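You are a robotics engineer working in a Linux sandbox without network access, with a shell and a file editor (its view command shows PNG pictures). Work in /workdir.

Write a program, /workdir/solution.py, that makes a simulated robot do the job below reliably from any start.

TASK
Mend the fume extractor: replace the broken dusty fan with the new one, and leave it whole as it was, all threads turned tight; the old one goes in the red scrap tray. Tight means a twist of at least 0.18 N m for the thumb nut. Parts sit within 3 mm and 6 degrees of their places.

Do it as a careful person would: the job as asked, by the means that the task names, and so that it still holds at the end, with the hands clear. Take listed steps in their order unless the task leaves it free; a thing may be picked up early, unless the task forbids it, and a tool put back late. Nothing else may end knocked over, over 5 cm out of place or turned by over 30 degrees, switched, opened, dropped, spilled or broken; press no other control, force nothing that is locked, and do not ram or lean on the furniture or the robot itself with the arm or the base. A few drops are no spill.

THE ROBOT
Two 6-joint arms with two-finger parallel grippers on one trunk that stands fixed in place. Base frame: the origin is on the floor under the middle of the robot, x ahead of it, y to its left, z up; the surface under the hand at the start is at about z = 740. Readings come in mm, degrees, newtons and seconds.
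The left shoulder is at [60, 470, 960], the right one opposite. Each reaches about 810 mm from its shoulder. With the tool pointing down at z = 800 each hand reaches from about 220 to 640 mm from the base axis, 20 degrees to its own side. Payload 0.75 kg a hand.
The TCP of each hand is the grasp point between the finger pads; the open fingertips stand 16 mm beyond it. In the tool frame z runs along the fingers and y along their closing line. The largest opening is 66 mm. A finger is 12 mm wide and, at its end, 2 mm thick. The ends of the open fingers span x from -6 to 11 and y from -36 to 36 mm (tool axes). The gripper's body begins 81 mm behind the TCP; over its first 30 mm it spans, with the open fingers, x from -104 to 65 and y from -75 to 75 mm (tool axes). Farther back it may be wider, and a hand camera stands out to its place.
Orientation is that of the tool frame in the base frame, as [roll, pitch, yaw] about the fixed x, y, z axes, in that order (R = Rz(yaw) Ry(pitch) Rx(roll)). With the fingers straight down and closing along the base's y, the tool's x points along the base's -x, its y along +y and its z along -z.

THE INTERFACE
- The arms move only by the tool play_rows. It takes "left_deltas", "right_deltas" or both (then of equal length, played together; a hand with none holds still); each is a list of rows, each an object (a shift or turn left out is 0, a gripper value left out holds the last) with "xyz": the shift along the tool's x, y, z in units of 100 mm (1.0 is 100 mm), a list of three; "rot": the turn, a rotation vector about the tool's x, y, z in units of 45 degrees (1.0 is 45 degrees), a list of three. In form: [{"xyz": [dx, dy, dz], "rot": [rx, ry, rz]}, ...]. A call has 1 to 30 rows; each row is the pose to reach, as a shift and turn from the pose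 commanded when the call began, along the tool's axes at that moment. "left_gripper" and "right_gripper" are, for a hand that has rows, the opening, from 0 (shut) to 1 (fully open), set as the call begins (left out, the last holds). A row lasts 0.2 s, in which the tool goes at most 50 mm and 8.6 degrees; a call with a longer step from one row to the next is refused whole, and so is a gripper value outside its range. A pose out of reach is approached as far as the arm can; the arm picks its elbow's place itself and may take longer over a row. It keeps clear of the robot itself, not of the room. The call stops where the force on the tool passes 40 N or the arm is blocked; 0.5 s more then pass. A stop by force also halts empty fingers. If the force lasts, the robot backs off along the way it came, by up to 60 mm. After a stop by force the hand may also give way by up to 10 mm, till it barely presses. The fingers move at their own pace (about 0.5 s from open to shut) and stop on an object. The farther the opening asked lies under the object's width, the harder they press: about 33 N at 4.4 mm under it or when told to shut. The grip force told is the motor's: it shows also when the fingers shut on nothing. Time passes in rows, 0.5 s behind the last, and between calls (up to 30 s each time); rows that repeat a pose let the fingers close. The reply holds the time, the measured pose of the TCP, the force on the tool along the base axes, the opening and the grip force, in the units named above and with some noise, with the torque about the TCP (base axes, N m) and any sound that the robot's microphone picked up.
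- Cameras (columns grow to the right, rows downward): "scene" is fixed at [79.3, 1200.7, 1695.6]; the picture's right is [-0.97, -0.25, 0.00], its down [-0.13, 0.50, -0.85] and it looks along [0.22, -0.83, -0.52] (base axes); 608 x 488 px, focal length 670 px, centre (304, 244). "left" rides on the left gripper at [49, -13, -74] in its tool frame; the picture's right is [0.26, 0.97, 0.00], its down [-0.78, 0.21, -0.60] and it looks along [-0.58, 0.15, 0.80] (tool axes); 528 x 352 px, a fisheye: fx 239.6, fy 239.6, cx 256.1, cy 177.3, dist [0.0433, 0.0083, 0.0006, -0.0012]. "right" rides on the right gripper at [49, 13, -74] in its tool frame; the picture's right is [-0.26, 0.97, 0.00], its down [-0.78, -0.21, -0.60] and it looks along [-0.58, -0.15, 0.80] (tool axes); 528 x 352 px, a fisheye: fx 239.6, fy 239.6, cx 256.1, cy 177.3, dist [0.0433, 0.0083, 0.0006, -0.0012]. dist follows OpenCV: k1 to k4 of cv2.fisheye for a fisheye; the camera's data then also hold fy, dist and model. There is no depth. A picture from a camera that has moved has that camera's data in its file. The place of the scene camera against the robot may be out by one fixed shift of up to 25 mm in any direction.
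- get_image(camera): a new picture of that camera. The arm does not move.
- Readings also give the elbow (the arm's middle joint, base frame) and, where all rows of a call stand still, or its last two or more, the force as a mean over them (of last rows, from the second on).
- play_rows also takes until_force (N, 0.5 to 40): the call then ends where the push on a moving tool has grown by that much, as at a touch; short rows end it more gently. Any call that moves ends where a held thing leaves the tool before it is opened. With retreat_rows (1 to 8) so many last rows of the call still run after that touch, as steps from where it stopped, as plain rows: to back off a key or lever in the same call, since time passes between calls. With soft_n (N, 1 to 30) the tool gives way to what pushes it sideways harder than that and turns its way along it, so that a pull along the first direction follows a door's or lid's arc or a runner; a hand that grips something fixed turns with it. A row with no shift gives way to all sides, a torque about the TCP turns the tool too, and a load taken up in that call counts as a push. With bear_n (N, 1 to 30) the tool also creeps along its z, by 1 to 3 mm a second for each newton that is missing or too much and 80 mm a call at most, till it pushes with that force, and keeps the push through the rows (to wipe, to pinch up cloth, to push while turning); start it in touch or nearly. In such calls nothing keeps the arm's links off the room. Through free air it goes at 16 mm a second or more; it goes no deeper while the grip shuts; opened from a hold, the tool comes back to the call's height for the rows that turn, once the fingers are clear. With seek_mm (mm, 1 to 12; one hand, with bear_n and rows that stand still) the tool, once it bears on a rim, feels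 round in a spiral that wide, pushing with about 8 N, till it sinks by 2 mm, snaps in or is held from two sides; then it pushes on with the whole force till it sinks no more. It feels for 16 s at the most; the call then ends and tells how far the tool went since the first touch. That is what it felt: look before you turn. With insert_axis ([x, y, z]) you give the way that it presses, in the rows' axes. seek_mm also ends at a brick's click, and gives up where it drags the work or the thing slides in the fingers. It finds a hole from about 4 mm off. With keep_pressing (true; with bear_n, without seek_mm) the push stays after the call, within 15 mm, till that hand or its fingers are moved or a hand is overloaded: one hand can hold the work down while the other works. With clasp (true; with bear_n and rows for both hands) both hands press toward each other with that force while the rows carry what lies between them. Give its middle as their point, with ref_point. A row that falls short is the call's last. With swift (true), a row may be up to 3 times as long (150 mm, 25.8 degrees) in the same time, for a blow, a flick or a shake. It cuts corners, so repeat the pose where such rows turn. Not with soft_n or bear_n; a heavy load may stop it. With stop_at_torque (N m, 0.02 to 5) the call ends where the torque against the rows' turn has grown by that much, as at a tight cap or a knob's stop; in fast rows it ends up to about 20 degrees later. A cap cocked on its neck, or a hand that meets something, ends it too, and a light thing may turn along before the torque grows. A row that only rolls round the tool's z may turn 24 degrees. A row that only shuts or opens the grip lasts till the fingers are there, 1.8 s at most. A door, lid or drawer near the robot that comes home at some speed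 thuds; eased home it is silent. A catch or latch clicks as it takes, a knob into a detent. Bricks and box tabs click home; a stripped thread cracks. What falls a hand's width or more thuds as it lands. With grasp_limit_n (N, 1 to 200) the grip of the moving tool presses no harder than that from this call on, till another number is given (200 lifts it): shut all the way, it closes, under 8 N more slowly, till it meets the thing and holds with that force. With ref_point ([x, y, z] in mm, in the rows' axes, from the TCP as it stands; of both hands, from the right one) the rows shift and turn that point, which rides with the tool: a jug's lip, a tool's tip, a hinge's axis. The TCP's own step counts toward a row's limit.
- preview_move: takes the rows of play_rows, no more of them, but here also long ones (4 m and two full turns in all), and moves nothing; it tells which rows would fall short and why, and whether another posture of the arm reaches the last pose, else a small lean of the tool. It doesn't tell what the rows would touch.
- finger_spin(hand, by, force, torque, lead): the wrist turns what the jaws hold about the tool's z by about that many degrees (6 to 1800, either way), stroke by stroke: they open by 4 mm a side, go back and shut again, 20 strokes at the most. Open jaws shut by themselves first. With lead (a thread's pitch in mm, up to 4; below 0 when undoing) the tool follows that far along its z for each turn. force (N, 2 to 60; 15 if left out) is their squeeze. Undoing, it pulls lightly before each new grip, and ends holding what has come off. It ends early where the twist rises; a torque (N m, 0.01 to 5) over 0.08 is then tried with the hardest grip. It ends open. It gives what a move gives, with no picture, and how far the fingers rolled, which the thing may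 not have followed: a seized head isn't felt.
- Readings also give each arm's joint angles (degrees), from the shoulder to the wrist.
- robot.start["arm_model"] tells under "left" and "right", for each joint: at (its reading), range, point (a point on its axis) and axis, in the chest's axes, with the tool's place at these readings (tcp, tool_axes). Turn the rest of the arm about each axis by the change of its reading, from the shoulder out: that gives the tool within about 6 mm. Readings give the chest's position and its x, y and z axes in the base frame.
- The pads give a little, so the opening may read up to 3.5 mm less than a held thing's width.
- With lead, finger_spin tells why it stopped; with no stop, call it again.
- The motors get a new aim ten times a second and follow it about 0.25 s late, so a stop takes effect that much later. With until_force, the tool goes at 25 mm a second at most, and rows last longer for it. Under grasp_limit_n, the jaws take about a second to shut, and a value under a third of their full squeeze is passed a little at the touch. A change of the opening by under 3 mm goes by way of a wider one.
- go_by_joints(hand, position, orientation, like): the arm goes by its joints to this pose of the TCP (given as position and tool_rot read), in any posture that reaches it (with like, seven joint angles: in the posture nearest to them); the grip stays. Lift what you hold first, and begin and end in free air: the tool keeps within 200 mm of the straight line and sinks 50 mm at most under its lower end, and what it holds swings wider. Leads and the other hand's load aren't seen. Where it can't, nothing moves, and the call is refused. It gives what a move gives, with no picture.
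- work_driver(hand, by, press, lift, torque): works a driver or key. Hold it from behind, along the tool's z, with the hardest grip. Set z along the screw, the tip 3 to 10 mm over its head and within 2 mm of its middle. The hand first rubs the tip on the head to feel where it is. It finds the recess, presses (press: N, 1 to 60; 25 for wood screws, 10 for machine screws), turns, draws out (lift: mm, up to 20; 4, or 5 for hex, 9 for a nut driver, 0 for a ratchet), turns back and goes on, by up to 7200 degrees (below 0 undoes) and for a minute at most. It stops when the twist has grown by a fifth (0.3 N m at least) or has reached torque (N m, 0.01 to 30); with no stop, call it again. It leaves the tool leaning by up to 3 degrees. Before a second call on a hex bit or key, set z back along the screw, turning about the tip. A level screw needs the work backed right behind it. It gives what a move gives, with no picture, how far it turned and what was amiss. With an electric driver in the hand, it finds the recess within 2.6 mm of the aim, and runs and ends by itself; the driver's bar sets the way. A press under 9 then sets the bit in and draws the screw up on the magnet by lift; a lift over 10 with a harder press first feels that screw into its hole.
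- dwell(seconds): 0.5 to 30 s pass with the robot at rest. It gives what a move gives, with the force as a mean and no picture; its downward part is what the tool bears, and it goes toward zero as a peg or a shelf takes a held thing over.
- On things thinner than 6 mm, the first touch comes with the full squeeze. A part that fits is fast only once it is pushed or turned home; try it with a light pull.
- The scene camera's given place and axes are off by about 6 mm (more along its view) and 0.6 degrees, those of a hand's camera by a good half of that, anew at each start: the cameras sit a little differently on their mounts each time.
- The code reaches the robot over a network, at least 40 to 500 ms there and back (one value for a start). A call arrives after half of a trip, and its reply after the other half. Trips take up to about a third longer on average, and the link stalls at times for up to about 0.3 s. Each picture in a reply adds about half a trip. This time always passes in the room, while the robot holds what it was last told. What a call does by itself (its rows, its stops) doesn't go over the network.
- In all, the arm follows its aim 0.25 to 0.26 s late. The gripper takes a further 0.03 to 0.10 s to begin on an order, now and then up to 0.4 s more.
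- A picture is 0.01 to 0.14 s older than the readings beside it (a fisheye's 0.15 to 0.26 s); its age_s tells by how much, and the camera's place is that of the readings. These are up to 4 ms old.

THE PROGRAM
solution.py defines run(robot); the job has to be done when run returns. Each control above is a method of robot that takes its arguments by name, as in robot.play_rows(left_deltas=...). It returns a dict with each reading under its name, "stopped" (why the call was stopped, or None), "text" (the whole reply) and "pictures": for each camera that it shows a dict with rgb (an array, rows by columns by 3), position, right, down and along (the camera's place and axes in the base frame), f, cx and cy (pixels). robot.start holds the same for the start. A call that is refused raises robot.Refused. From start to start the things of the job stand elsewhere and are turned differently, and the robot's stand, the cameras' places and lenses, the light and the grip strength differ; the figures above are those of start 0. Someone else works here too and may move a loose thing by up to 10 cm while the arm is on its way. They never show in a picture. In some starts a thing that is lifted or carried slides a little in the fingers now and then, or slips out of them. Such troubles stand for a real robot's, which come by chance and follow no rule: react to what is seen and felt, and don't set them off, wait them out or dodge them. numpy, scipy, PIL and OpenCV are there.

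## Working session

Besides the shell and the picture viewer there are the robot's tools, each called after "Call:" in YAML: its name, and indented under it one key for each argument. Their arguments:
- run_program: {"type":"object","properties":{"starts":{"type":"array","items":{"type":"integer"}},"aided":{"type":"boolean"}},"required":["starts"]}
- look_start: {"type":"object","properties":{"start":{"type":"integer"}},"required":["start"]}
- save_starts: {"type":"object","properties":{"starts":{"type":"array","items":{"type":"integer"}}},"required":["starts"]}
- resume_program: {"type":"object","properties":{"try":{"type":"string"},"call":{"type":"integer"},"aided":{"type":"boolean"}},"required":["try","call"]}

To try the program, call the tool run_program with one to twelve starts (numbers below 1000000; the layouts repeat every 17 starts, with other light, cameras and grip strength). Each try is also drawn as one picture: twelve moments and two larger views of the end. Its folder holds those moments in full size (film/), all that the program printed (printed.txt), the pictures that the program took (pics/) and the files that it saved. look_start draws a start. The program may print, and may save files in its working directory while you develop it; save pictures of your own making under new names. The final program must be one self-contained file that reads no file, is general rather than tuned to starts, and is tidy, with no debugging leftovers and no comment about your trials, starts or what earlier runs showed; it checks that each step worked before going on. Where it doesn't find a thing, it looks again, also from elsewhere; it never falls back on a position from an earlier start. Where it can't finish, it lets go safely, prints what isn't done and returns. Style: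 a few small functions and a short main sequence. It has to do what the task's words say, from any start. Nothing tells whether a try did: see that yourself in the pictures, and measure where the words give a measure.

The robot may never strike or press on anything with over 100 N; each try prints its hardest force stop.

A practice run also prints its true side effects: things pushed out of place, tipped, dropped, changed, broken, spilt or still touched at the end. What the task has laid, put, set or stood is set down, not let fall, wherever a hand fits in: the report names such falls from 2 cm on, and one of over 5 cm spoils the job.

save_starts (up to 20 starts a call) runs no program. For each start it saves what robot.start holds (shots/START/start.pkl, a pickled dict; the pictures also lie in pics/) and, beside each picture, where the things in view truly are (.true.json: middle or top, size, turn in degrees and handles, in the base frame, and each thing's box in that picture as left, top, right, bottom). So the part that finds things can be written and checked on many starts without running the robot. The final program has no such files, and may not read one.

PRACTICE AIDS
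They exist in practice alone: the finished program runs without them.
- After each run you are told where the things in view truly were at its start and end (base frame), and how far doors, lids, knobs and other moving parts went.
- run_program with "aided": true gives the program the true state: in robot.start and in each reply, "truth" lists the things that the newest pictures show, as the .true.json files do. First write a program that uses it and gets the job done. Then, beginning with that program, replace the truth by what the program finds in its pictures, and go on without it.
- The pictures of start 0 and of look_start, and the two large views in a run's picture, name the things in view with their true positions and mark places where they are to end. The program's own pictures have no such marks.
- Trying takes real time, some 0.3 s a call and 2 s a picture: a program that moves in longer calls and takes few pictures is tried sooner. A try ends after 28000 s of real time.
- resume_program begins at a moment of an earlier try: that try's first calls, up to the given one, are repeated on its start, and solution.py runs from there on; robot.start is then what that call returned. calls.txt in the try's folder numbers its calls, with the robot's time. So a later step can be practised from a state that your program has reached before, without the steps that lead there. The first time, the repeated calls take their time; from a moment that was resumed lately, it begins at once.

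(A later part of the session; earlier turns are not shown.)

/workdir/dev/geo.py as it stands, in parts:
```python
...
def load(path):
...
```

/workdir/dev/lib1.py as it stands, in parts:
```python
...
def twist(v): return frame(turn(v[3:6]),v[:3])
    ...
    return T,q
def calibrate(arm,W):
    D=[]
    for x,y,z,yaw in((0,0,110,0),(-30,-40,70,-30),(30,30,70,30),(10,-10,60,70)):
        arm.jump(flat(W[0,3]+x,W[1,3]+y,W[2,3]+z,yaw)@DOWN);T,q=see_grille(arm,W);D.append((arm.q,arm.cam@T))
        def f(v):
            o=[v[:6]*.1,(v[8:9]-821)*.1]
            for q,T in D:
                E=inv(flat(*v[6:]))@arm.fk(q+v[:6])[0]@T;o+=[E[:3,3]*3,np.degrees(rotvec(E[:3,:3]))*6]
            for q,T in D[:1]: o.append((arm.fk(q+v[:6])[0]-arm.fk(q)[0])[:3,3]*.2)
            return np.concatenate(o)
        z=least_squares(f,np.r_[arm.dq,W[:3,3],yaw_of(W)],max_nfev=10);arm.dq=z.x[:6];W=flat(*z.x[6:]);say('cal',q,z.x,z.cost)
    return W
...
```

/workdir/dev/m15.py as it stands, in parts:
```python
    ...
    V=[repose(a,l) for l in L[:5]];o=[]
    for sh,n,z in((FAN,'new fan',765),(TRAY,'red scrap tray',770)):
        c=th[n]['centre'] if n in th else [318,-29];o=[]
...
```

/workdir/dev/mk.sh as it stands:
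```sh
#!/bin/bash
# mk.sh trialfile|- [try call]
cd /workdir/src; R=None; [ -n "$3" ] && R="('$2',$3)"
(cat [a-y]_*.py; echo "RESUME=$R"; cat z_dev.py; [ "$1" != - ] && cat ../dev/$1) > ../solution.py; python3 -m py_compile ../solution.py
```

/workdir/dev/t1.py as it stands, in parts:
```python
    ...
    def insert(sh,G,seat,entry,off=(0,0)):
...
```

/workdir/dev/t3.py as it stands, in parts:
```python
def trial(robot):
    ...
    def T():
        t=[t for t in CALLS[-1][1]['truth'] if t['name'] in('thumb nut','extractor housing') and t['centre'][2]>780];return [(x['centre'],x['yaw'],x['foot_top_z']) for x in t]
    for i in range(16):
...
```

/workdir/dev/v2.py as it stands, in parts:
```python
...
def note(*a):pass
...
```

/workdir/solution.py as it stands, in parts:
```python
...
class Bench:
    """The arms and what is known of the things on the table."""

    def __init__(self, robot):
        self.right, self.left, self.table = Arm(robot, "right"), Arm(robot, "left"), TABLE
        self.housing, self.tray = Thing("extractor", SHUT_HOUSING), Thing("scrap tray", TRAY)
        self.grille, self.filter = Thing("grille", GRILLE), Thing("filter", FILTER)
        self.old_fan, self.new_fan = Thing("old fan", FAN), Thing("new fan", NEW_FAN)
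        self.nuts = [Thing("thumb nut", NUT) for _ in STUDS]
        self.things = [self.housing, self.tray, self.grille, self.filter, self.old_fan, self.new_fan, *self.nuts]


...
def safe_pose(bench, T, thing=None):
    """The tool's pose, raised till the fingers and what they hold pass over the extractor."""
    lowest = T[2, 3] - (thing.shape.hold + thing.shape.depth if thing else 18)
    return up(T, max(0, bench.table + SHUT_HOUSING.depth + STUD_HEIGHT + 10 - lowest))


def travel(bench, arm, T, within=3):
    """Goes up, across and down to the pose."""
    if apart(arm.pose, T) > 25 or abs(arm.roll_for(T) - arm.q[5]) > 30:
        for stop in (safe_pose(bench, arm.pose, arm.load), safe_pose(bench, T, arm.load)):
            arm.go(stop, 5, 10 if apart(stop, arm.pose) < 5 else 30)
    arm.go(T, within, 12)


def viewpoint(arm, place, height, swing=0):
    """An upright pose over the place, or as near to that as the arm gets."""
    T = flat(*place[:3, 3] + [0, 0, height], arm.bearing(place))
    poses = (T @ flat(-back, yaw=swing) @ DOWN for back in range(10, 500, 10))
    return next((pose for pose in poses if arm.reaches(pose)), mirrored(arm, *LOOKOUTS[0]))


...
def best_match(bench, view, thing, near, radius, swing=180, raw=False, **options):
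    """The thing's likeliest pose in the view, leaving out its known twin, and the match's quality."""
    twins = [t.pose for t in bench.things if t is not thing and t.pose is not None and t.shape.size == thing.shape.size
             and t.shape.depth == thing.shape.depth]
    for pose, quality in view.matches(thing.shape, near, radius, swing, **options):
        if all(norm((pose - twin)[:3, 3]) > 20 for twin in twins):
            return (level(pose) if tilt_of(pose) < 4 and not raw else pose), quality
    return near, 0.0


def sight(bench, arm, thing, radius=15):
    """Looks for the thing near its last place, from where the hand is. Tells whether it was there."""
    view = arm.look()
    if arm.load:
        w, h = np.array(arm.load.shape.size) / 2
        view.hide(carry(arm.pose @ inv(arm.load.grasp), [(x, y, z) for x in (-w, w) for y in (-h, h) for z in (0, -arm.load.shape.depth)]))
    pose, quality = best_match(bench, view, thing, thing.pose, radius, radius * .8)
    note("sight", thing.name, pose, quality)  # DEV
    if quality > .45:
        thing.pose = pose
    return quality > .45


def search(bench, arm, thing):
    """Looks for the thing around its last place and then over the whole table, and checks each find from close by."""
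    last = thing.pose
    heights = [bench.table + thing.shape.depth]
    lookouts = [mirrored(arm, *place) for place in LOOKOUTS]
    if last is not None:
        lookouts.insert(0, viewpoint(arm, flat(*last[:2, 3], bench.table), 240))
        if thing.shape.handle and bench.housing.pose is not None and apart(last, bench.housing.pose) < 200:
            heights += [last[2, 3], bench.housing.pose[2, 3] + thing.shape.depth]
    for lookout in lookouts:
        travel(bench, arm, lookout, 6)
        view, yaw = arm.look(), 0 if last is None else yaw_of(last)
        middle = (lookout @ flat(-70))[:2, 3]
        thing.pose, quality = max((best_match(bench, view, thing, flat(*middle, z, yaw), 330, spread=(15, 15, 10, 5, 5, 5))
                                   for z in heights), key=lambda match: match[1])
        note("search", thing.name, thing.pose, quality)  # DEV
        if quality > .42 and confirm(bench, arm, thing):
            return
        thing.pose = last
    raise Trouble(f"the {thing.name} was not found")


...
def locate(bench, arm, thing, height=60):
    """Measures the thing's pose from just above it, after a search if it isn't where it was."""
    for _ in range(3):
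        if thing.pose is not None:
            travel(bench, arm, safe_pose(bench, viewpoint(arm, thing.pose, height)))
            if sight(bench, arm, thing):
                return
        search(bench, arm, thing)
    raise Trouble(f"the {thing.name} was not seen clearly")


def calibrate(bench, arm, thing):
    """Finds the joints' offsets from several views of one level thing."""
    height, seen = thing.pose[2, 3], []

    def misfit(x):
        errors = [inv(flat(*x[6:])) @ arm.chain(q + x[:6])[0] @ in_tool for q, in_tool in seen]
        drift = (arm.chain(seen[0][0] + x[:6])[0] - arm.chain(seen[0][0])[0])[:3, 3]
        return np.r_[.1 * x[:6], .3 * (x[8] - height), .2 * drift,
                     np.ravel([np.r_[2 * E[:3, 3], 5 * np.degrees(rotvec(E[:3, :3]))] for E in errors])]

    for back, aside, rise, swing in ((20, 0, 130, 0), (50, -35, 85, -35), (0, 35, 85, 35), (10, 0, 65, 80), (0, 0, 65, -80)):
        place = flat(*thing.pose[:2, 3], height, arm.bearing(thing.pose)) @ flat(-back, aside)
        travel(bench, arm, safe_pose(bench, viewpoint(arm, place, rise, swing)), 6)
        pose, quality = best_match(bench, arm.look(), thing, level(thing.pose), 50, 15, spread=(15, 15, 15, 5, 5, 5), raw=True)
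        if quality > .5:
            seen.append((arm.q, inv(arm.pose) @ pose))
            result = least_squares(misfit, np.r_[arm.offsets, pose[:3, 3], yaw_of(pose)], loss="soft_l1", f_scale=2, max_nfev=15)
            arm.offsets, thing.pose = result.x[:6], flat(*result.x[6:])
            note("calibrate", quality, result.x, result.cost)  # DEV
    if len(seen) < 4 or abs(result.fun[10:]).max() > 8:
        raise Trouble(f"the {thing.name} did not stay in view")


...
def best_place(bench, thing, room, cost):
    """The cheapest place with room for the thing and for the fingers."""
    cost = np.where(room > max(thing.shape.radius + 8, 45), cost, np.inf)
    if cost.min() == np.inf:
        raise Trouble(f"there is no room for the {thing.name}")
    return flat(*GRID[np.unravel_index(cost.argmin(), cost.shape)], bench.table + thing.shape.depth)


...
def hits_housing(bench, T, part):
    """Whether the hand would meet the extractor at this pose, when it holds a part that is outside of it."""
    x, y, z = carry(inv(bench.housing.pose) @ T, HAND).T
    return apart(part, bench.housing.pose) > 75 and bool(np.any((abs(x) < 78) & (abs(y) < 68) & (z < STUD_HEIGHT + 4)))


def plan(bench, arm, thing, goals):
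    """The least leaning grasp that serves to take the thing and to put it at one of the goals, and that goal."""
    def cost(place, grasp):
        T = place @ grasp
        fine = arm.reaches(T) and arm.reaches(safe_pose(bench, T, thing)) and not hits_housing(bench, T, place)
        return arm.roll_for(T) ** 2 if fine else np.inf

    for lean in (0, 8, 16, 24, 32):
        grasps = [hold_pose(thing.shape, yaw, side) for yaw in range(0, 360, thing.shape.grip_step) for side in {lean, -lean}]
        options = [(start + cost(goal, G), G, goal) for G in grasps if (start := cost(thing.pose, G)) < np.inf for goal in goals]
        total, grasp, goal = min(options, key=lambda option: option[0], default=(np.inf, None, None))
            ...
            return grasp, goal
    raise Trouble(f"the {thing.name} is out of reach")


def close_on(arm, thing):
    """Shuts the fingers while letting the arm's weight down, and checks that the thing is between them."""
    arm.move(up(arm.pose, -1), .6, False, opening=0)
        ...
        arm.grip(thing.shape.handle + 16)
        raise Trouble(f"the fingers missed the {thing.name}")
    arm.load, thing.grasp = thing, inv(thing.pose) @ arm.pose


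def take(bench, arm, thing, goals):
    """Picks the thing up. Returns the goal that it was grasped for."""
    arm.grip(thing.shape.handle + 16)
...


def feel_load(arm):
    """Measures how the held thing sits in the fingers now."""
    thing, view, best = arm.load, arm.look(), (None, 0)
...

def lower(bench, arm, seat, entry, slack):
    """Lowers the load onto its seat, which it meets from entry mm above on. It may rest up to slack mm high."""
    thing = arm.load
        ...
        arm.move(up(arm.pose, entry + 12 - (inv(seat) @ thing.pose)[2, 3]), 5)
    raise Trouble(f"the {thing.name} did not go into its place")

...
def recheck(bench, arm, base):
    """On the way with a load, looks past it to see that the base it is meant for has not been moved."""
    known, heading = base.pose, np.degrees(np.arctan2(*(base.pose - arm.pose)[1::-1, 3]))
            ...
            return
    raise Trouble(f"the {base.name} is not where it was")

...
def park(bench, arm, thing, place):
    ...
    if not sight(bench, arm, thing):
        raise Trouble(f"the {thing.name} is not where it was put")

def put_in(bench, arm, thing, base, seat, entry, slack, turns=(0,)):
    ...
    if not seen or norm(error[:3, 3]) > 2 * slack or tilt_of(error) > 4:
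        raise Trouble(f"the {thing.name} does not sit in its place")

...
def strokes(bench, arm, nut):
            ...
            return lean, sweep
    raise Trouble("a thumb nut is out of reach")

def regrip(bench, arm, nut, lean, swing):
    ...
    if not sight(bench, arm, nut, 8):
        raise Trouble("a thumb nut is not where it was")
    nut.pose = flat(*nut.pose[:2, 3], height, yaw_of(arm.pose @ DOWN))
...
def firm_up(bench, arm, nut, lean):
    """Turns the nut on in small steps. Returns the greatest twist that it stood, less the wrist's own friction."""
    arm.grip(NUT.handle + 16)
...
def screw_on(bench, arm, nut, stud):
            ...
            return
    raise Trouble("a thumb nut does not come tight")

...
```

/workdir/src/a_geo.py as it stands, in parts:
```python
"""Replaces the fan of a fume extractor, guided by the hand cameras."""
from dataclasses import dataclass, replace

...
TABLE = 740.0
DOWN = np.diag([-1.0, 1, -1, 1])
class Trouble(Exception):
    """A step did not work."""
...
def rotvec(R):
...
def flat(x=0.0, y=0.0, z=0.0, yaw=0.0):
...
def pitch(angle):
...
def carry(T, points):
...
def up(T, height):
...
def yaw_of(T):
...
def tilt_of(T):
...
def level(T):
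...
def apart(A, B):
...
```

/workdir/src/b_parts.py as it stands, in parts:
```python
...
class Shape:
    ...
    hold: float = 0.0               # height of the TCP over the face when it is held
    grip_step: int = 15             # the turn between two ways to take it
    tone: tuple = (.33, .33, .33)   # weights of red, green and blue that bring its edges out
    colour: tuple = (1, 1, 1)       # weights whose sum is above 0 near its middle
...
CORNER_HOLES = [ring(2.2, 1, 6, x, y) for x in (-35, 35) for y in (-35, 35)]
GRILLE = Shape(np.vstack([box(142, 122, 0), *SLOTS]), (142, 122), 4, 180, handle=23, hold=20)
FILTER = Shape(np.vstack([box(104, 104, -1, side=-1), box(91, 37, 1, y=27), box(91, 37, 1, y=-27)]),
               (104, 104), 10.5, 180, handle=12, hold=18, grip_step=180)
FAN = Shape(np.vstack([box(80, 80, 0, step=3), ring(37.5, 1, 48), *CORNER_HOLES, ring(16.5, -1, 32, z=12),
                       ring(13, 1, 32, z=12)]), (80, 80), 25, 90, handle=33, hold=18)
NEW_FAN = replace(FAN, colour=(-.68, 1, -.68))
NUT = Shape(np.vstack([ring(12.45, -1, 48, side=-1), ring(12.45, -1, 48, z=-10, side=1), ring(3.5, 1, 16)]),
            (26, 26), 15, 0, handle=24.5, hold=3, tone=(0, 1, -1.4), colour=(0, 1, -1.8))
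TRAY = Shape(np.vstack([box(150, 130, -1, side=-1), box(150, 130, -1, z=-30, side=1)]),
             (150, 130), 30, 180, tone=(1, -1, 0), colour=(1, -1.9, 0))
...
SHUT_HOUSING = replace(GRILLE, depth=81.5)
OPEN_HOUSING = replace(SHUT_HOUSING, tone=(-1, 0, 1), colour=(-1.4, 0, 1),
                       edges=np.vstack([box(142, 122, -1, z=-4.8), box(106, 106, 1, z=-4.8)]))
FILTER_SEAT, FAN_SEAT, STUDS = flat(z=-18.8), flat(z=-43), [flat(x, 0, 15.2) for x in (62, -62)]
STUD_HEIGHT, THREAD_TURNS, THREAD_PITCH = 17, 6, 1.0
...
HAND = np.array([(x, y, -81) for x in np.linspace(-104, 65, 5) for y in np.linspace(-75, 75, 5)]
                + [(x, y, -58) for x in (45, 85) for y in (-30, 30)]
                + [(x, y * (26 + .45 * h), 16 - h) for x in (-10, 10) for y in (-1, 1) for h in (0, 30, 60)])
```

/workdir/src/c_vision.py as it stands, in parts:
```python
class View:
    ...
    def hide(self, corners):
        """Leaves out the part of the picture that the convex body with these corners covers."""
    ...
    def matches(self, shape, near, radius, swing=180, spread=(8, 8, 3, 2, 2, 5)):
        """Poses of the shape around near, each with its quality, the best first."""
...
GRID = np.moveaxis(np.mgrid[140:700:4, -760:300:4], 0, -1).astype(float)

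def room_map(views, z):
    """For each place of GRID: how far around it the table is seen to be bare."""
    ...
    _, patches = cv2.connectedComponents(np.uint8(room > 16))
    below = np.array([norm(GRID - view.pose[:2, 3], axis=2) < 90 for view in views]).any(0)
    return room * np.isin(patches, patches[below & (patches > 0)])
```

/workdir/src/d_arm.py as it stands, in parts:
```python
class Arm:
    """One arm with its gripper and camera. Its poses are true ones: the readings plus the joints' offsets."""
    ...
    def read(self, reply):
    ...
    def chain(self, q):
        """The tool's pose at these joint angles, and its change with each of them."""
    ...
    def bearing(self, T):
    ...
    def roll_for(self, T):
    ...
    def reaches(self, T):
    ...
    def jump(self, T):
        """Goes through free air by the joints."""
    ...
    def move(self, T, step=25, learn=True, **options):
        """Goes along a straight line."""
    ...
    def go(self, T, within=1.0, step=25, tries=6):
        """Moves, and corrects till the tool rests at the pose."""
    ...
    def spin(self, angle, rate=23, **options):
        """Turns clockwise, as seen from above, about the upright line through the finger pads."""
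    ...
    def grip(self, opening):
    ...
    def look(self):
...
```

View /workdir/runs/015_start0/film.png

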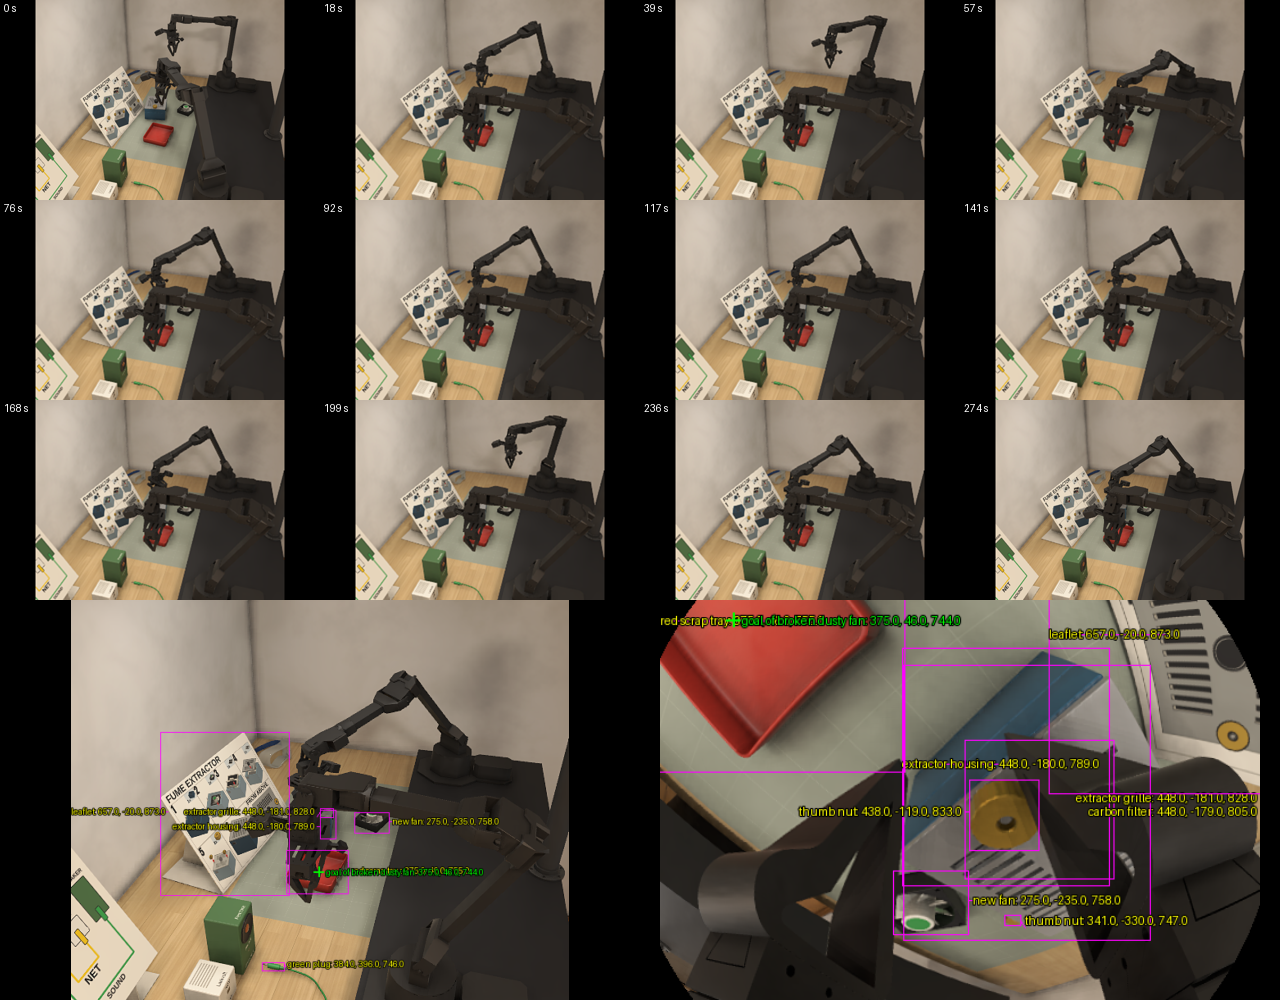

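```bash
cd /workdir; cat > dev/calls.py <<'E'
import pickle,sys,numpy as np
np.set_printoptions(precision=2,suppress=True,linewidth=220)
import glob
d=glob.glob(f'/workdir/runs/{sys.argv[1]}*')[0]
st,C=pickle.load(open(d+'/calls.pkl','rb'));h=sys.argv[4] if len(sys.argv)>4 else 'right'
names=sys.argv[5].split(',') if len(sys.argv)>5 else ['housing']
for i in range(int(sys.argv[2]),min(len(C),int(sys.argv[3]))):
    n,r=C[i]
    if h+'_position' not in r: print(i+1,n);continue
    t=[(x['centre'],x['yaw']) for x in r.get('truth',[]) if any(k in x['name'] for k in names) and 'centre' in x] if n=='get_image' else ''
    print(i+1,n[:5],r['time_s'],r[h+'_position'],'q',r[h+'_joint angles'],'F',r[h+'_force'],'M',r[h+'_wrist_torque'],'w',r[h+'_gripper_width'],r.get('stopped') or '',t)
E
python3 dev/calls.py 015 144 190 right housing,nut
```

```text
145 dwell 214.6 [443.1, -168.8, 879.5] q [39.9, 31.1, 0.0, 79.8, -4.5, 68.9, 2.1] F [-2.4, -2.3, -1.0] M [-0.09, 0.11, 0.01] w 40.5  
146 get_image
147 play_ 216.3 [443.2, -168.5, 879.5] q [39.9, 31.2, 0.0, 79.8, -4.5, 68.9, 2.1] F [-2.7, -2.2, 0.7] M [-0.08, 0.06, 0.0] w 40.5  
148 play_ 217.6 [441.7, -102.9, 865.7] q [45.4, 40.5, 0.0, 65.8, -4.3, 73.4, 2.3] F [-5.4, -6.2, 0.1] M [0.07, -0.1, 0.02] w 40.5  
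149 play_ 219.2 [438.9, -103.5, 838.2] q [45.5, 42.4, 0.0, 67.9, -4.0, 70.0, 1.8] F [0.8, 0.9, 1.4] M [-0.09, 0.1, -0.01] w 40.5  
150 play_ 220.4 [438.9, -103.5, 838.0] q [45.5, 42.4, 0.0, 67.9, -4.1, 69.9, 1.7] F [0.8, 1.5, 7.8] M [-0.19, 0.04, -0.04] w 40.5  
151 play_ 222.3 [436.4, -98.8, 838.2] q [45.9, 42.2, 0.0, 68.2, -3.7, 69.1, 161.0] F [2.7, 4.9, 6.0] M [0.16, -0.12, 0.11] w 40.5  
152 dwell 223.4 [436.5, -99.1, 838.2] q [45.9, 42.2, 0.0, 68.2, -3.7, 69.1, 161.5] F [2.0, 4.3, 5.3] M [0.04, -0.13, 0.08] w 40.7  
153 get_image
154 play_ 224.5 [441.6, -103.8, 840.9] q [45.3, 42.2, 0.0, 67.7, -4.2, 69.9, 161.2] F [-1.3, -0.7, -1.2] M [0.04, 0.01, -0.02] w 41.1  
155 play_ 225.5 [438.3, -103.7, 838.2] q [45.6, 42.2, 0.0, 68.3, -4.2, 69.6, 161.5] F [5.0, 3.9, 2.9] M [-0.13, 0.11, 0.0] w 40.9  
156 play_ 226.4 [438.9, -101.4, 839.2] q [45.6, 42.2, 0.0, 68.0, -3.9, 69.5, 161.5] F [-2.0, -2.0, -1.9] M [-0.01, -0.08, 0.04] w 41.0  
157 play_ 227.6 [439.4, -101.6, 839.7] q [45.5, 42.2, 0.0, 68.0, -3.9, 69.4, 161.2] F [1.2, 0.8, 11.4] M [-0.15, 0.15, 0.01] w 24.1  
158 play_ 231.0 [439.3, -101.6, 840.4] q [45.5, 42.0, 0.0, 68.2, -4.0, 69.2, -158.0] F [-0.2, -0.4, 9.2] M [0.04, 0.2, -0.06] w 24.1  
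159 play_ 232.3 [438.9, -102.0, 838.1] q [45.6, 42.2, 0.0, 68.2, -4.0, 69.2, -158.7] F [-2.7, -4.1, 3.5] M [-0.02, -0.08, -0.03] w 41.0  
160 play_ 235.8 [440.0, -104.1, 838.0] q [45.3, 42.1, 0.0, 68.4, -4.0, 69.2, 161.5] F [-2.3, -4.3, 8.7] M [0.0, 0.14, 0.04] w 40.6  
161 dwell 236.9 [439.9, -103.9, 838.0] q [45.3, 42.1, 0.0, 68.4, -4.0, 69.2, 161.9] F [-2.0, -4.3, 5.0] M [0.07, 0.08, 0.05] w 40.6  
162 get_image
163 play_ 238.0 [440.2, -101.3, 840.3] q [45.6, 42.2, 0.0, 67.7, -4.0, 69.6, 162.0] F [-5.4, -5.9, -0.1] M [0.11, -0.09, 0.02] w 40.7  
164 play_ 239.1 [440.1, -101.0, 840.3] q [45.6, 42.2, 0.0, 67.8, -4.1, 69.5, 162.2] F [2.1, 1.6, 11.0] M [-0.03, 0.21, -0.05] w 24.2  
165 play_ 242.5 [440.5, -101.4, 840.8] q [45.6, 42.0, 0.0, 68.1, -4.3, 69.2, -156.4] F [2.4, 1.9, 13.4] M [-0.12, 0.2, -0.02] w 24.2  
166 play_ 243.9 [439.3, -101.3, 837.9] q [45.7, 42.3, 0.0, 68.2, -4.3, 69.1, -157.4] F [2.5, 2.1, 9.8] M [-0.28, 0.05, -0.01] w 41.0  
167 play_ 247.2 [440.8, -103.6, 838.1] q [45.4, 42.2, 0.0, 68.2, -4.3, 69.2, 161.1] F [0.7, -1.6, 11.0] M [0.03, 0.3, 0.13] w 40.8  
168 dwell 248.3 [440.8, -103.6, 838.0] q [45.4, 42.2, 0.0, 68.2, -4.3, 69.2, 161.7] F [3.6, 0.9, 10.5] M [-0.03, 0.3, 0.09] w 40.7  
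169 get_image
170 play_ 249.5 [438.9, -103.2, 840.0] q [45.6, 42.2, 0.0, 67.9, -4.2, 69.9, 162.2] F [-0.4, -1.0, -1.1] M [0.03, -0.06, 0.04] w 40.8  
171 play_ 250.4 [439.3, -101.1, 842.1] q [45.6, 42.2, 0.0, 67.5, -3.9, 70.1, 161.8] F [-5.5, -4.9, 0.0] M [0.13, -0.09, 0.02] w 40.8  
172 play_ 251.6 [439.7, -100.9, 842.0] q [45.6, 42.1, 0.0, 67.7, -4.0, 69.6, 161.6] F [3.1, 2.5, 12.1] M [-0.15, 0.19, -0.03] w 24.0  
173 play_ 255.0 [440.2, -101.3, 842.3] q [45.6, 42.0, 0.0, 67.7, -4.1, 69.7, -157.4] F [1.2, 0.2, 13.2] M [-0.04, 0.11, -0.03] w 24.1  
174 play_ 256.3 [438.9, -100.9, 839.1] q [45.7, 42.3, 0.0, 67.8, -4.1, 69.6, -158.1] F [-0.8, 0.4, 0.7] M [-0.01, 0.03, 0.01] w 41.1  
175 play_ 259.7 [437.6, -100.5, 838.2] q [45.8, 42.3, 0.0, 68.0, -4.0, 69.5, 161.2] F [0.3, 1.3, 3.9] M [-0.06, 0.06, 0.0] w 41.1  
176 dwell 260.8 [437.7, -100.4, 838.1] q [45.8, 42.3, 0.0, 68.0, -4.0, 69.5, 161.7] F [-0.9, -0.6, 3.2] M [-0.06, -0.08, 0.03] w 41.1  
177 get_image
178 play_ 261.9 [442.3, -101.8, 844.0] q [45.4, 42.3, 0.0, 66.8, -4.3, 70.5, 161.3] F [-1.5, -1.1, -2.3] M [0.0, -0.04, 0.01] w 41.1  
179 play_ 262.8 [438.7, -100.9, 839.9] q [45.7, 42.3, 0.0, 67.7, -4.2, 69.8, 161.6] F [6.3, 5.2, -0.9] M [-0.1, 0.07, -0.01] w 41.1  
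180 play_ 263.8 [438.6, -101.1, 841.3] q [45.7, 42.3, 0.0, 67.4, -4.1, 70.2, 161.6] F [-1.4, -0.8, -2.9] M [0.13, -0.07, 0.01] w 41.1  
181 play_ 265.0 [439.1, -101.1, 841.4] q [45.7, 42.3, 0.0, 67.5, -4.1, 70.1, 161.6] F [2.5, 2.9, 13.0] M [-0.18, 0.12, -0.03] w 24.2  
182 play_ 268.3 [439.6, -101.3, 841.7] q [45.5, 42.2, 0.0, 67.6, -3.8, 70.0, -157.6] F [-0.4, 0.7, 8.1] M [0.0, -0.09, -0.06] w 24.2  
183 play_ 269.7 [438.9, -101.8, 839.2] q [45.5, 42.4, 0.0, 67.6, -3.8, 70.0, -158.3] F [-1.8, -1.6, 1.5] M [0.08, -0.08, -0.02] w 39.9  
184 play_ 273.1 [432.7, -93.8, 838.0] q [46.4, 42.5, 0.0, 67.7, -3.2, 69.4, 160.3] F [0.9, 6.5, 2.6] M [-0.01, 0.09, 0.2] w 39.9  
185 dwell 274.1 [433.1, -93.6, 838.0] q [46.4, 42.5, 0.0, 67.7, -3.2, 69.3, 161.1] F [2.7, 8.0, 3.3] M [0.0, 0.09, 0.18] w 39.8  
186 get_image
```

```bash
cd /workdir; cp -r src /tmp/src_v1; python3 - <<'E'
import re
p='src/b_parts.py';s=open(p).read()
s=s.replace("handle=24.5, hold=3,","handle=24.5, hold=6,")
s=s.replace("""    grip_step: int = 15             # the turn between two ways to take it
""","""    entry: float = 0.0              # height over its seat at which it enters the extractor
    grip_step: int = 15             # the turn between two ways to take it
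""")
s=s.replace("handle=23, hold=20)","handle=23, hold=20, entry=21)").replace("handle=12, hold=18, grip_step","handle=12, hold=18, entry=24.5, grip_step").replace("handle=33, hold=18)","handle=33, hold=18, entry=28)")
s=s.replace("hold=6, tone","hold=6, entry=10.5, tone")
open(p,'w').write(s)
E
cat > src/e_job.py <<'E'


@dataclass(eq=False)
class Thing:
    name: str
    shape: Shape
    seat: np.ndarray = None     # its place in the extractor
    fitted: bool = False        # whether it is there
    pose: np.ndarray = None     # where it was last seen
    spot: np.ndarray = None     # a free place for it on the table
    grasp: np.ndarray = None    # the tool's pose in its frame, while it is held
    undone: float = 0.0         # of a nut: how many turns it is from tight


class Bench:
    """The arms and what is known of the things on the table."""

    def __init__(self, robot):
        self.right, self.left = Arm(robot, "right"), Arm(robot, "left")
        self.table, self.failures = TABLE, (Trouble, robot.Refused)
        self.housing, self.tray = Thing("extractor", SHUT_HOUSING), Thing("scrap tray", TRAY)
        self.grille, self.filter = Thing("grille", GRILLE, flat(), True), Thing("filter", FILTER, FILTER_SEAT, True)
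        self.old_fan, self.new_fan = Thing("old fan", FAN, FAN_SEAT, True), Thing("new fan", NEW_FAN, FAN_SEAT)
        self.nuts = [Thing("thumb nut", NUT, stud, True) for stud in STUDS]


# Getting about

def mirrored(arm, x, y, z):
    return flat(x, y if arm.hand == "right" else -y, z) @ DOWN


def safe_pose(bench, T, thing=None):
    """The tool's pose, raised till the fingers and what they hold pass over the extractor."""
    lowest = T[2, 3] - (thing.shape.hold + thing.shape.depth if thing else 18)
    return up(T, max(0, bench.table + SHUT_HOUSING.depth + STUD_HEIGHT + 10 - lowest))


def travel(bench, arm, T, within=3):
    """Goes up, across and down to the pose."""
    if apart(arm.pose, T) > 25 or abs(arm.roll_for(T) - arm.q[5]) > 30:
        for stop in (safe_pose(bench, arm.pose, arm.load), safe_pose(bench, T, arm.load)):
            arm.go(stop, 5, 10 if apart(stop, arm.pose) < 5 else 30)
    arm.go(T, within, 12)


def viewpoint(arm, place, height, swing=0):
    """An upright pose over the place, or as near to that as the arm gets."""
    T = flat(*place[:3, 3] + [0, 0, height], arm.bearing(place))
    poses = (T @ flat(-back, yaw=swing) @ DOWN for back in range(10, 500, 10))
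    return next((pose for pose in poses if arm.reaches(pose)), mirrored(arm, *LOOKOUTS[0]))


def stow(bench, arm):
    arm.go(safe_pose(bench, arm.pose), 5, 10)
    arm.jump(mirrored(arm, 280, -450, 1050))


# Seeing

LOOKOUTS = [(270, -260, 1050), (440, -240, 1050), (440, -470, 1050), (260, -500, 1050), (360, -70, 1050), (240, -20, 1050)]


def best_match(bench, view, thing, near, radius, swing=180, raw=False, **options):
    """The thing's likeliest pose in the view, leaving out its known twin, and the match's quality."""
    twins = [t.pose for t in (bench.old_fan, bench.new_fan, *bench.nuts)
             if t is not thing and t.pose is not None and t.shape.size == thing.shape.size]
    for pose, quality in view.matches(thing.shape, near, radius, swing, **options):
        if all(norm((pose - twin)[:3, 3]) > 20 for twin in twins):
            return (level(pose) if tilt_of(pose) < 4 and not raw else pose), quality
    return near, 0.0


def sight(bench, arm, thing, radius=15):
    """Looks for the thing near its last place, from where the hand is. Tells whether it was there."""
    view = arm.look()
    if arm.load:
        (w, h), depth = np.array(arm.load.shape.size) / 2, arm.load.shape.depth
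        view.hide(carry(arm.pose @ inv(arm.load.grasp), [(x, y, z) for x in (-w, w) for y in (-h, h) for z in (0, -depth)]))
    pose, quality = best_match(bench, view, thing, thing.pose, radius, radius * .8)
    note("sight", thing.name, pose, quality)  # DEV
    if quality > .45:
        thing.pose = pose
    return quality > .45


def confirm(bench, arm, thing):
    travel(bench, arm, safe_pose(bench, viewpoint(arm, thing.pose, 110)), 6)
    thing.pose, quality = best_match(bench, arm.look(), thing, thing.pose, 60, 20, spread=(15, 15, 10, 5, 5, 5))
    note("confirm", thing.name, thing.pose, quality)  # DEV
    return quality > .5


def search(bench, arm, thing):
    """Looks for the thing around its last place and then over the whole table, and checks each find from close by."""
    last, housing = thing.pose, bench.housing.pose
    heights = [bench.table + thing.shape.depth]
    lookouts = [mirrored(arm, *place) for place in LOOKOUTS]
    if last is not None:
        lookouts.insert(0, viewpoint(arm, flat(*last[:2, 3], bench.table), 240))
        if thing.seat is not None and apart(last, housing) < 200:
            heights += [(housing @ thing.seat)[2, 3], housing[2, 3] + thing.shape.depth]
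    for lookout in lookouts:
        travel(bench, arm, lookout, 6)
        view, yaw = arm.look(), 0 if last is None else yaw_of(last)
        middle = (lookout @ flat(-70))[:2, 3]
        thing.pose, quality = max((best_match(bench, view, thing, flat(*middle, z, yaw), 330, spread=(15, 15, 10, 5, 5, 5))
                                   for z in heights), key=lambda match: match[1])
        note("search", thing.name, thing.pose, quality)  # DEV
        if quality > .42 and confirm(bench, arm, thing):
            return
        thing.pose = last
    raise Trouble(f"the {thing.name} was not found")


def locate(bench, arm, thing, height=60):
    """Measures the thing's pose from just above it, after a search if it isn't where it was."""
    if thing.fitted:
        locate(bench, arm, bench.housing)
        thing.pose = bench.housing.pose @ up(thing.seat, thing.undone * THREAD_PITCH)
        return
    for _ in range(3):
        if thing.pose is not None:
            travel(bench, arm, safe_pose(bench, viewpoint(arm, thing.pose, height)))
            if sight(bench, arm, thing):
                return
        search(bench, arm, thing)
    raise Trouble(f"the {thing.name} was not seen clearly")


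def calibrate(bench, arm, thing):
    """Finds the joints' offsets from several views of one level thing."""
    height, seen = thing.pose[2, 3], []

    def misfit(x):
        errors = [inv(flat(*x[6:])) @ arm.chain(q + x[:6])[0] @ in_tool for q, in_tool in seen]
        drift = (arm.chain(seen[0][0] + x[:6])[0] - arm.chain(seen[0][0])[0])[:3, 3]
        return np.r_[.1 * x[:6], .3 * (x[8] - height), .2 * drift,
                     np.ravel([np.r_[2 * E[:3, 3], 5 * np.degrees(rotvec(E[:3, :3]))] for E in errors])]

    for back, aside, rise, swing in ((20, 0, 130, 0), (50, -35, 85, -35), (0, 35, 85, 35), (10, 0, 65, 80), (0, 0, 65, -80)):
        place = flat(*thing.pose[:2, 3], height, arm.bearing(thing.pose)) @ flat(-back, aside)
        travel(bench, arm, safe_pose(bench, viewpoint(arm, place, rise, swing)), 6)
        pose, quality = best_match(bench, arm.look(), thing, level(thing.pose), 50, 15, spread=(15, 15, 15, 5, 5, 5), raw=True)
        if quality > .5:
            seen.append((arm.q, inv(arm.pose) @ pose))
            result = least_squares(misfit, np.r_[arm.offsets, pose[:3, 3], yaw_of(pose)], loss="soft_l1", f_scale=2, max_nfev=15)
            arm.offsets, thing.pose = result.x[:6], flat(*result.x[6:])
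            note("calibrate", quality, result.x, result.cost, abs(result.fun[10:]).max())  # DEV
    if len(seen) < 4 or abs(result.fun[10:]).max() > 8:
        raise Trouble(f"the {thing.name} did not stay in view")


def scan_room(bench, arm, lookouts):
    views = []
    for lookout in lookouts:
        travel(bench, arm, mirrored(arm, *lookout), 6)
        views.append(arm.look())
    room = room_map(views, bench.table)
    for nut in bench.nuts:
        if nut.pose is not None:
            room = np.minimum(room, distances(nut.pose) - 35)
    return room


def best_place(bench, thing, room, cost):
    """The cheapest place with room for the thing and for the hand."""
    cost = np.where(room > max(thing.shape.radius + 8, 45), cost + 3 * np.maximum(0, 80 - room), np.inf)
    if cost.min() == np.inf:
        raise Trouble(f"there is no room for the {thing.name}")
    return flat(*GRID[np.unravel_index(cost.argmin(), cost.shape)], bench.table + thing.shape.depth)


def parking_place(bench, arm, things):
    """A place on the arm's own side for the last of the things, that leaves room for those before it."""
    room, out, off = scan_room(bench, arm, LOOKOUTS[:4]), distances(arm.shoulder), distances(bench.housing.pose)
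    cost = np.where((out > 215) & (out < 520) & (off > 195), off + .5 * out + 3 * np.maximum(0, GRID[..., 1] + 220), np.inf)
    for thing in things:
        place = best_place(bench, thing, room, cost)
        room = np.minimum(room, distances(place) - thing.shape.radius - 8)
    note("park", thing.name, place)  # DEV
    return place


# Handling

def hold_pose(shape, yaw, lean):
    return flat(0, 0, shape.hold - 10, yaw) @ pitch(-lean) @ flat(z=10) @ DOWN


def hits_housing(bench, T, part):
    """Whether the hand would meet the extractor at this pose, when it holds a part that is outside of it."""
    x, y, z = carry(inv(bench.housing.pose) @ T, HAND).T
    return apart(part, bench.housing.pose) > 75 and bool(np.any((abs(x) < 78) & (abs(y) < 68) & (z < STUD_HEIGHT + 4)))


def plan(bench, arm, thing, goals):
    """The least leaning grasp that serves to take the thing and to put it at one of the goals, and that goal."""
    def cost(place, grasp):
        T = place @ grasp
        fine = arm.reaches(T) and arm.reaches(safe_pose(bench, T, thing)) and not hits_housing(bench, T, place)
        return arm.roll_for(T) ** 2 if fine else np.inf

    for lean in (0, 8, 16, 24, 32):
        grasps = [hold_pose(thing.shape, yaw, side) for yaw in range(0, 360, thing.shape.grip_step) for side in {lean, -lean}]
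        options = [(start + cost(goal, G), G, goal) for G in grasps if (start := cost(thing.pose, G)) < np.inf for goal in goals]
        total, grasp, goal = min(options, key=lambda option: option[0], default=(np.inf, None, None))
        if total < np.inf:
            note("plan", thing.name, lean, "roll", arm.roll_for(thing.pose @ grasp), arm.roll_for(goal @ grasp), goal)  # DEV
            return grasp, goal
    raise Trouble(f"the {thing.name} is out of reach")


def close_on(arm, thing):
    """Shuts the fingers while letting the arm's weight down, and checks that the thing is between them."""
    arm.move(up(arm.pose, -1), .6, False, opening=0)
    if abs(arm.opening - thing.shape.handle) > 3.5:
        arm.grip(thing.shape.handle + 16)
        raise Trouble(f"the fingers missed the {thing.name}")
    thing.grasp = inv(thing.pose) @ arm.pose


def take(bench, arm, thing, goals):
    """Picks the thing up. Returns the goal that it was grasped for."""
    arm.grip(thing.shape.handle + 16)
    for _ in range(4):
        expected, (grasp, goal) = thing.pose, plan(bench, arm, thing, goals)
        travel(bench, arm, up(thing.pose @ grasp, 35))
        if not sight(bench, arm, thing):
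            locate(bench, arm, thing)
        elif apart(thing.pose, expected) < 12:
            arm.go(thing.pose @ grasp, 1, 8, 4)
            close_on(arm, thing)
            arm.load, thing.fitted = thing, False
            arm.move(safe_pose(bench, up(arm.pose, 10), thing), 6)
            return goal
    raise Trouble(f"the {thing.name} did not stay in view")


def feel_load(arm):
    """Measures how the held thing sits in the fingers now."""
    thing, view, best = arm.load, arm.look(), (None, 0)
    for shift, angle in ((s, a) for s in (0, 4, 8) for a in (0, -8, 8, -18, 18)):
        guess = arm.pose @ flat(z=10 + shift) @ pitch(angle) @ flat(z=-10) @ inv(thing.grasp)
        best = max(best, view.fit(thing.shape.edges, thing.shape.tone, guess, (4, 4, 2, 6, 6, 6)), key=lambda match: match[1])
        if best[1] > .55:
            break
    if best[1] > .35:
        thing.grasp = inv(best[0]) @ arm.pose
    thing.pose = arm.pose @ inv(thing.grasp)
    note("  held", inv(DOWN) @ inv(thing.grasp), best[1])  # DEV


def lower(bench, arm, seat, entry=4, slack=6):
    """Lowers the load onto its seat, which it meets from entry mm above on. It may rest up to slack mm high."""
    thing = arm.load
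    for attempt in range(8):
        aim = seat @ flat(yaw=137 * attempt) @ flat(min(2, .5 * attempt)) @ flat(yaw=-137 * attempt)
        travel(bench, arm, up(aim, entry + 12) @ thing.grasp)
        feel_load(arm)
        arm.go(up(aim, entry + 4) @ thing.grasp, slack / 3, 8)
        for height in np.linspace(entry, -3, int(entry / 8) + 2)[1:]:
            arm.move(up(aim, height) @ thing.grasp, 3, False)
            if arm.stopped or (inv(seat) @ arm.pose @ inv(thing.grasp))[2, 3] > max(height, 0) + 4:
                break
        feel_load(arm)
        note("lowered", thing.name, inv(seat) @ thing.pose)  # DEV
        if (inv(seat) @ thing.pose)[2, 3] < slack and tilt_of(thing.pose) < 4 + slack:
            return
        arm.move(up(arm.pose, entry + 12 - (inv(seat) @ thing.pose)[2, 3]), 5)
    raise Trouble(f"the {thing.name} did not go into its place")


def let_go(arm):
    arm.grip(arm.load.shape.handle + 16)
    arm.move(up(arm.pose, 35), 8)


def recheck(bench, arm, base):
    """On the way with a load, looks past it to see that the base it is meant for has not been moved."""
    known, heading = base.pose, np.degrees(np.arctan2(*(base.pose - arm.pose)[1::-1, 3]))
    if apart(arm.pose, base.pose) < 100:
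        heading = arm.bearing(base.pose)
    for radius, rise in ((15, 0), (120, 0), (120, 60)):
        height = safe_pose(bench, up(arm.pose, -300), arm.load)[2, 3] + rise
        spot = flat(*known[:2, 3], height, heading) @ flat(-arm.load.shape.radius - 90)
        poses = [spot @ flat(yaw=side) @ DOWN for side in (90, -90)]
        travel(bench, arm, min(poses, key=lambda T: abs(arm.roll_for(T))), 6)
        if sight(bench, arm, base, radius):
            if apart(base.pose, known) < 3 and abs(yaw_of(base.pose @ inv(known))) < 2:
                base.pose = known
            return
    raise Trouble(f"the {base.name} is not where it was")


def park(bench, arm, thing):
    """Moves the thing to its spot on the table, and checks it there."""
    lower(bench, arm, take(bench, arm, thing, [thing.spot @ flat(yaw=yaw) for yaw in range(0, 360, 30)]))
    let_go(arm)
    if not sight(bench, arm, thing):
        raise Trouble(f"the {thing.name} is not where it was put")


def put_in(bench, arm, thing, base, seats, entry, slack):
    """Moves the thing to one of the seats in the base, and checks it there."""
    seat = inv(base.pose) @ take(bench, arm, thing, [base.pose @ seat for seat in seats])
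    recheck(bench, arm, base)
    lower(bench, arm, base.pose @ seat, entry, slack)
    let_go(arm)
    seen = sight(bench, arm, thing)
    error = inv(base.pose @ seat) @ thing.pose
    note("placed", thing.name, error)  # DEV
    if not seen or norm(error[:3, 3]) > 2 * slack or tilt_of(error) > 4 + slack:
        raise Trouble(f"the {thing.name} does not sit in its place")


def free_hand(bench, arm):
    """Sets down what the hand holds, on its spot if it has one, and draws back."""
    thing = arm.load
    if thing and thing.spot is not None:
        lower(bench, arm, flat(*thing.spot[:3, 3], yaw_of(arm.pose @ inv(thing.grasp))))
    elif thing:
        arm.move(up(arm.pose, bench.table - arm.pose[2, 3]), 5, False, until_force=12)
    arm.grip(thing.shape.handle + 16 if thing else max(arm.opening, 42))
    arm.go(safe_pose(bench, arm.pose), 5, 10)


# The thumb nuts

def reach_nut(bench, arm, nut):
    """Brings the open fingers over a nut on its stud. Returns the lean and the half sweep that it can be turned with."""
    locate(bench, arm, nut)
    T = flat(*nut.pose[:3, 3], arm.bearing(nut.pose))
    for lean, sweep in (0, 160), (25, 60), (30, 50), (35, 40):
        if all(arm.reaches(up(T, 20) @ hold_pose(NUT, yaw, lean)) for yaw in (-sweep, 0, sweep)):
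            arm.grip(NUT.handle + 16)
            travel(bench, arm, up(T, 15) @ hold_pose(NUT, 0, lean))
            return lean, sweep
    raise Trouble("a thumb nut is out of reach")


def stroke(bench, arm, nut, lean, start, angle, **options):
    """Takes the nut with the hand turned clockwise by start, and turns it on by the angle."""
    grasp = hold_pose(NUT, arm.bearing(nut.pose) - start, lean)
    place = flat(*nut.pose[:2, 3], (bench.housing.pose @ nut.seat)[2, 3] + THREAD_PITCH * np.clip(nut.undone, 0, THREAD_TURNS))
    arm.grip(NUT.handle + 16)
    arm.go(up(arm.pose, place[2, 3] + NUT.hold + 14 - arm.pose[2, 3]), 3, 8)
    arm.spin(arm.roll_for(place @ grasp) - arm.roll_for(arm.pose))
    if not sight(bench, arm, nut, 8):
        raise Trouble("a thumb nut is not where it was")
    place[:2, 3] = nut.pose[:2, 3]
    arm.go(place @ grasp, 1.2, 6, 3)
    close_on(arm, nut)
    before = arm.roll_for(arm.pose)
    note("  gripped", (arm.pose - place @ grasp)[:3, 3], arm.command - arm.q)  # DEV
    arm.spin(angle, **options)
    nut.undone -= (arm.roll_for(arm.pose) - before) / 360
    note("stroke", nut.undone, arm.twist, arm.stopped, (arm.pose - place @ grasp)[:3, 3], arm.command - arm.q)  # DEV


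def nut_height(bench, nut):
    return (nut.pose - bench.housing.pose @ nut.seat)[2, 3]


def unscrew(bench, arm, nut):
    """Turns the nut till it has risen off its thread."""
    lean, sweep = reach_nut(bench, arm, nut)
    while nut.undone < THREAD_TURNS + 1 or nut_height(bench, nut) < THREAD_PITCH * THREAD_TURNS * .6:
        if nut.undone > 2 * THREAD_TURNS:
            raise Trouble("a thumb nut does not come off")
        stroke(bench, arm, nut, lean, sweep, -2 * sweep)
    nut.undone = THREAD_TURNS
    free_hand(bench, arm)


def firm_up(bench, arm, nut, lean):
    """Turns the nut on in small steps. Returns the greatest twist that it stood, less the wrist's own friction."""
    arm.grip(NUT.handle + 16)
    arm.spin(8, 4)
    friction, twists = max(arm.twist, 0), []
    stroke(bench, arm, nut, lean, -20, 2)
    while len(twists) < 7 and max(twists, default=0) < .36:
        arm.spin(4, 2)
        twists.append(arm.twist - friction)
    note("firm", friction, np.array(twists))  # DEV
    return max(twists)


def tighten(bench, arm, nut):
    """Turns the nut down till it sits on the grille and stands the twist."""
    lean, sweep = reach_nut(bench, arm, nut)
    while nut.undone > -4:
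        stroke(bench, arm, nut, lean, -sweep, 2 * sweep, rate=23 if nut.undone > 1.4 else 12, stop_at_torque=.25)
        if arm.stopped and firm_up(bench, arm, nut, lean) > .25:
            note("tight", nut.undone, nut_height(bench, nut))  # DEV
            if nut_height(bench, nut) < 3:
                nut.undone = 0
                return free_hand(bench, arm)
            stroke(bench, arm, nut, lean, sweep, -2 * sweep)
    raise Trouble("a thumb nut does not come tight")


# The job

def survey(bench, arm):
    stow(bench, bench.left)
    arm.jump(mirrored(arm, *LOOKOUTS[0]))
    search(bench, arm, bench.housing)
    bench.housing.pose[2, 3] = TABLE + SHUT_HOUSING.depth
    calibrate(bench, arm, bench.housing)
    bench.table = bench.housing.pose[2, 3] - SHUT_HOUSING.depth
    search(bench, arm, bench.new_fan)
    search(bench, arm, bench.tray)


def lift_out(bench, arm, thing):
    """Takes a part off the extractor and lays it on the table."""
    later = [part for part in (bench.grille, bench.filter) if part.spot is None and part is not thing]
    thing.spot = parking_place(bench, arm, later + [thing])
    locate(bench, arm, thing)
    park(bench, arm, thing)
    if thing is bench.grille:
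        bench.housing.shape = OPEN_HOUSING


def scrap(bench, arm, fan):
    """Brings the fan to the tray, by way of the table and the other hand if the tray is too far off."""
    tray, left = bench.tray, bench.left

    def stretch(arm):
        return max(apart(thing.pose, arm.shoulder) for thing in (fan, tray))

    stow(bench, left)
    locate(bench, arm, fan)
    if min(stretch(arm), stretch(left)) > 640:
        room = scan_room(bench, arm, LOOKOUTS[4:])
        fan.spot = best_place(bench, fan, room, 3 * np.maximum(distances(arm.shoulder), distances(left.shoulder)))
        park(bench, arm, fan)
    if stretch(arm) > max(640, stretch(left)):
        stow(bench, arm)
        arm = left
        calibrate(bench, arm, fan)
    locate(bench, arm, tray, 130)
    put_in(bench, arm, fan, tray, [flat(z=-1, yaw=yaw) for yaw in range(0, 360, 90)], 4, 6)
    stow(bench, left)


def fit(bench, arm, thing):
    """Puts a part into its place in the extractor."""
    if thing.spot is None:
        thing.spot = thing.pose
    turns = range(0, 360, thing.shape.period or 30) if thing.shape is not FILTER and thing.shape is not GRILLE else [0]
    seats = [up(thing.seat, thing.undone * THREAD_PITCH) @ flat(yaw=yaw) for yaw in turns]
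    locate(bench, arm, bench.housing)
    put_in(bench, arm, thing, bench.housing, seats, thing.shape.entry, 2.2)
    thing.fitted = True
    if thing is bench.grille:
        bench.housing.shape = SHUT_HOUSING


def persist(bench, step, *things):
    """Runs a step; after trouble, frees the hands and runs it anew."""
    for attempt in range(5):
        try:
            if attempt:
                for arm in bench.left, bench.right:
                    free_hand(bench, arm)
            return step(bench, bench.right, *things)
        except bench.failures as trouble:
            note("TROUBLE", trouble)  # DEV
            last = trouble
    raise last


def give_up(bench):
    """Lowers what a hand still holds till it touches, and lets go."""
    for arm in bench.left, bench.right:
        if arm.load:
            arm.load.spot = None
        with suppress(*bench.failures):
            free_hand(bench, arm)


def run(robot):
    bench = Bench(robot)
    steps = [(survey,)]
    steps += [(step, nut) for nut in bench.nuts for step in (unscrew, lift_out)]
    steps += [(lift_out, bench.grille), (lift_out, bench.filter), (scrap, bench.old_fan)]
    steps += [(fit, bench.new_fan), (fit, bench.filter), (fit, bench.grille)]
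    steps += [(step, nut) for nut in bench.nuts for step in (fit, tighten)]
    steps += [(stow,)]
    try:
        while steps:
            note("STEP", steps[0][0].__name__, *(t.name for t in steps[0][1:]))  # DEV
            persist(bench, *steps[0])
            steps.pop(0)
        print("The extractor is mended.")
    except bench.failures as trouble:
        give_up(bench)
        left = (" ".join([step.__name__.replace("_", " "), *(thing.name for thing in things)]) for step, *things in steps)
        print(f"Stopped: {trouble}. Not done: {', '.join(left)}.")
E
python3 - <<'E'
p='/workdir/src/a_geo.py';s=open(p).read()
s=s.replace("from dataclasses","from contextlib import suppress\nfrom dataclasses");open(p,'w').write(s)
p='/workdir/src/c_vision.py';s=open(p).read()
s=s.replace('''def room_map(''','''def distances(T):
    return norm(GRID - T[:2, 3], axis=2)


def room_map(''').replace("norm(GRID - view.pose[:2, 3], axis=2) < 90","distances(view.pose) < 90");open(p,'w').write(s)
E
dev/mk.sh - && echo ok
```

```text
ok
```

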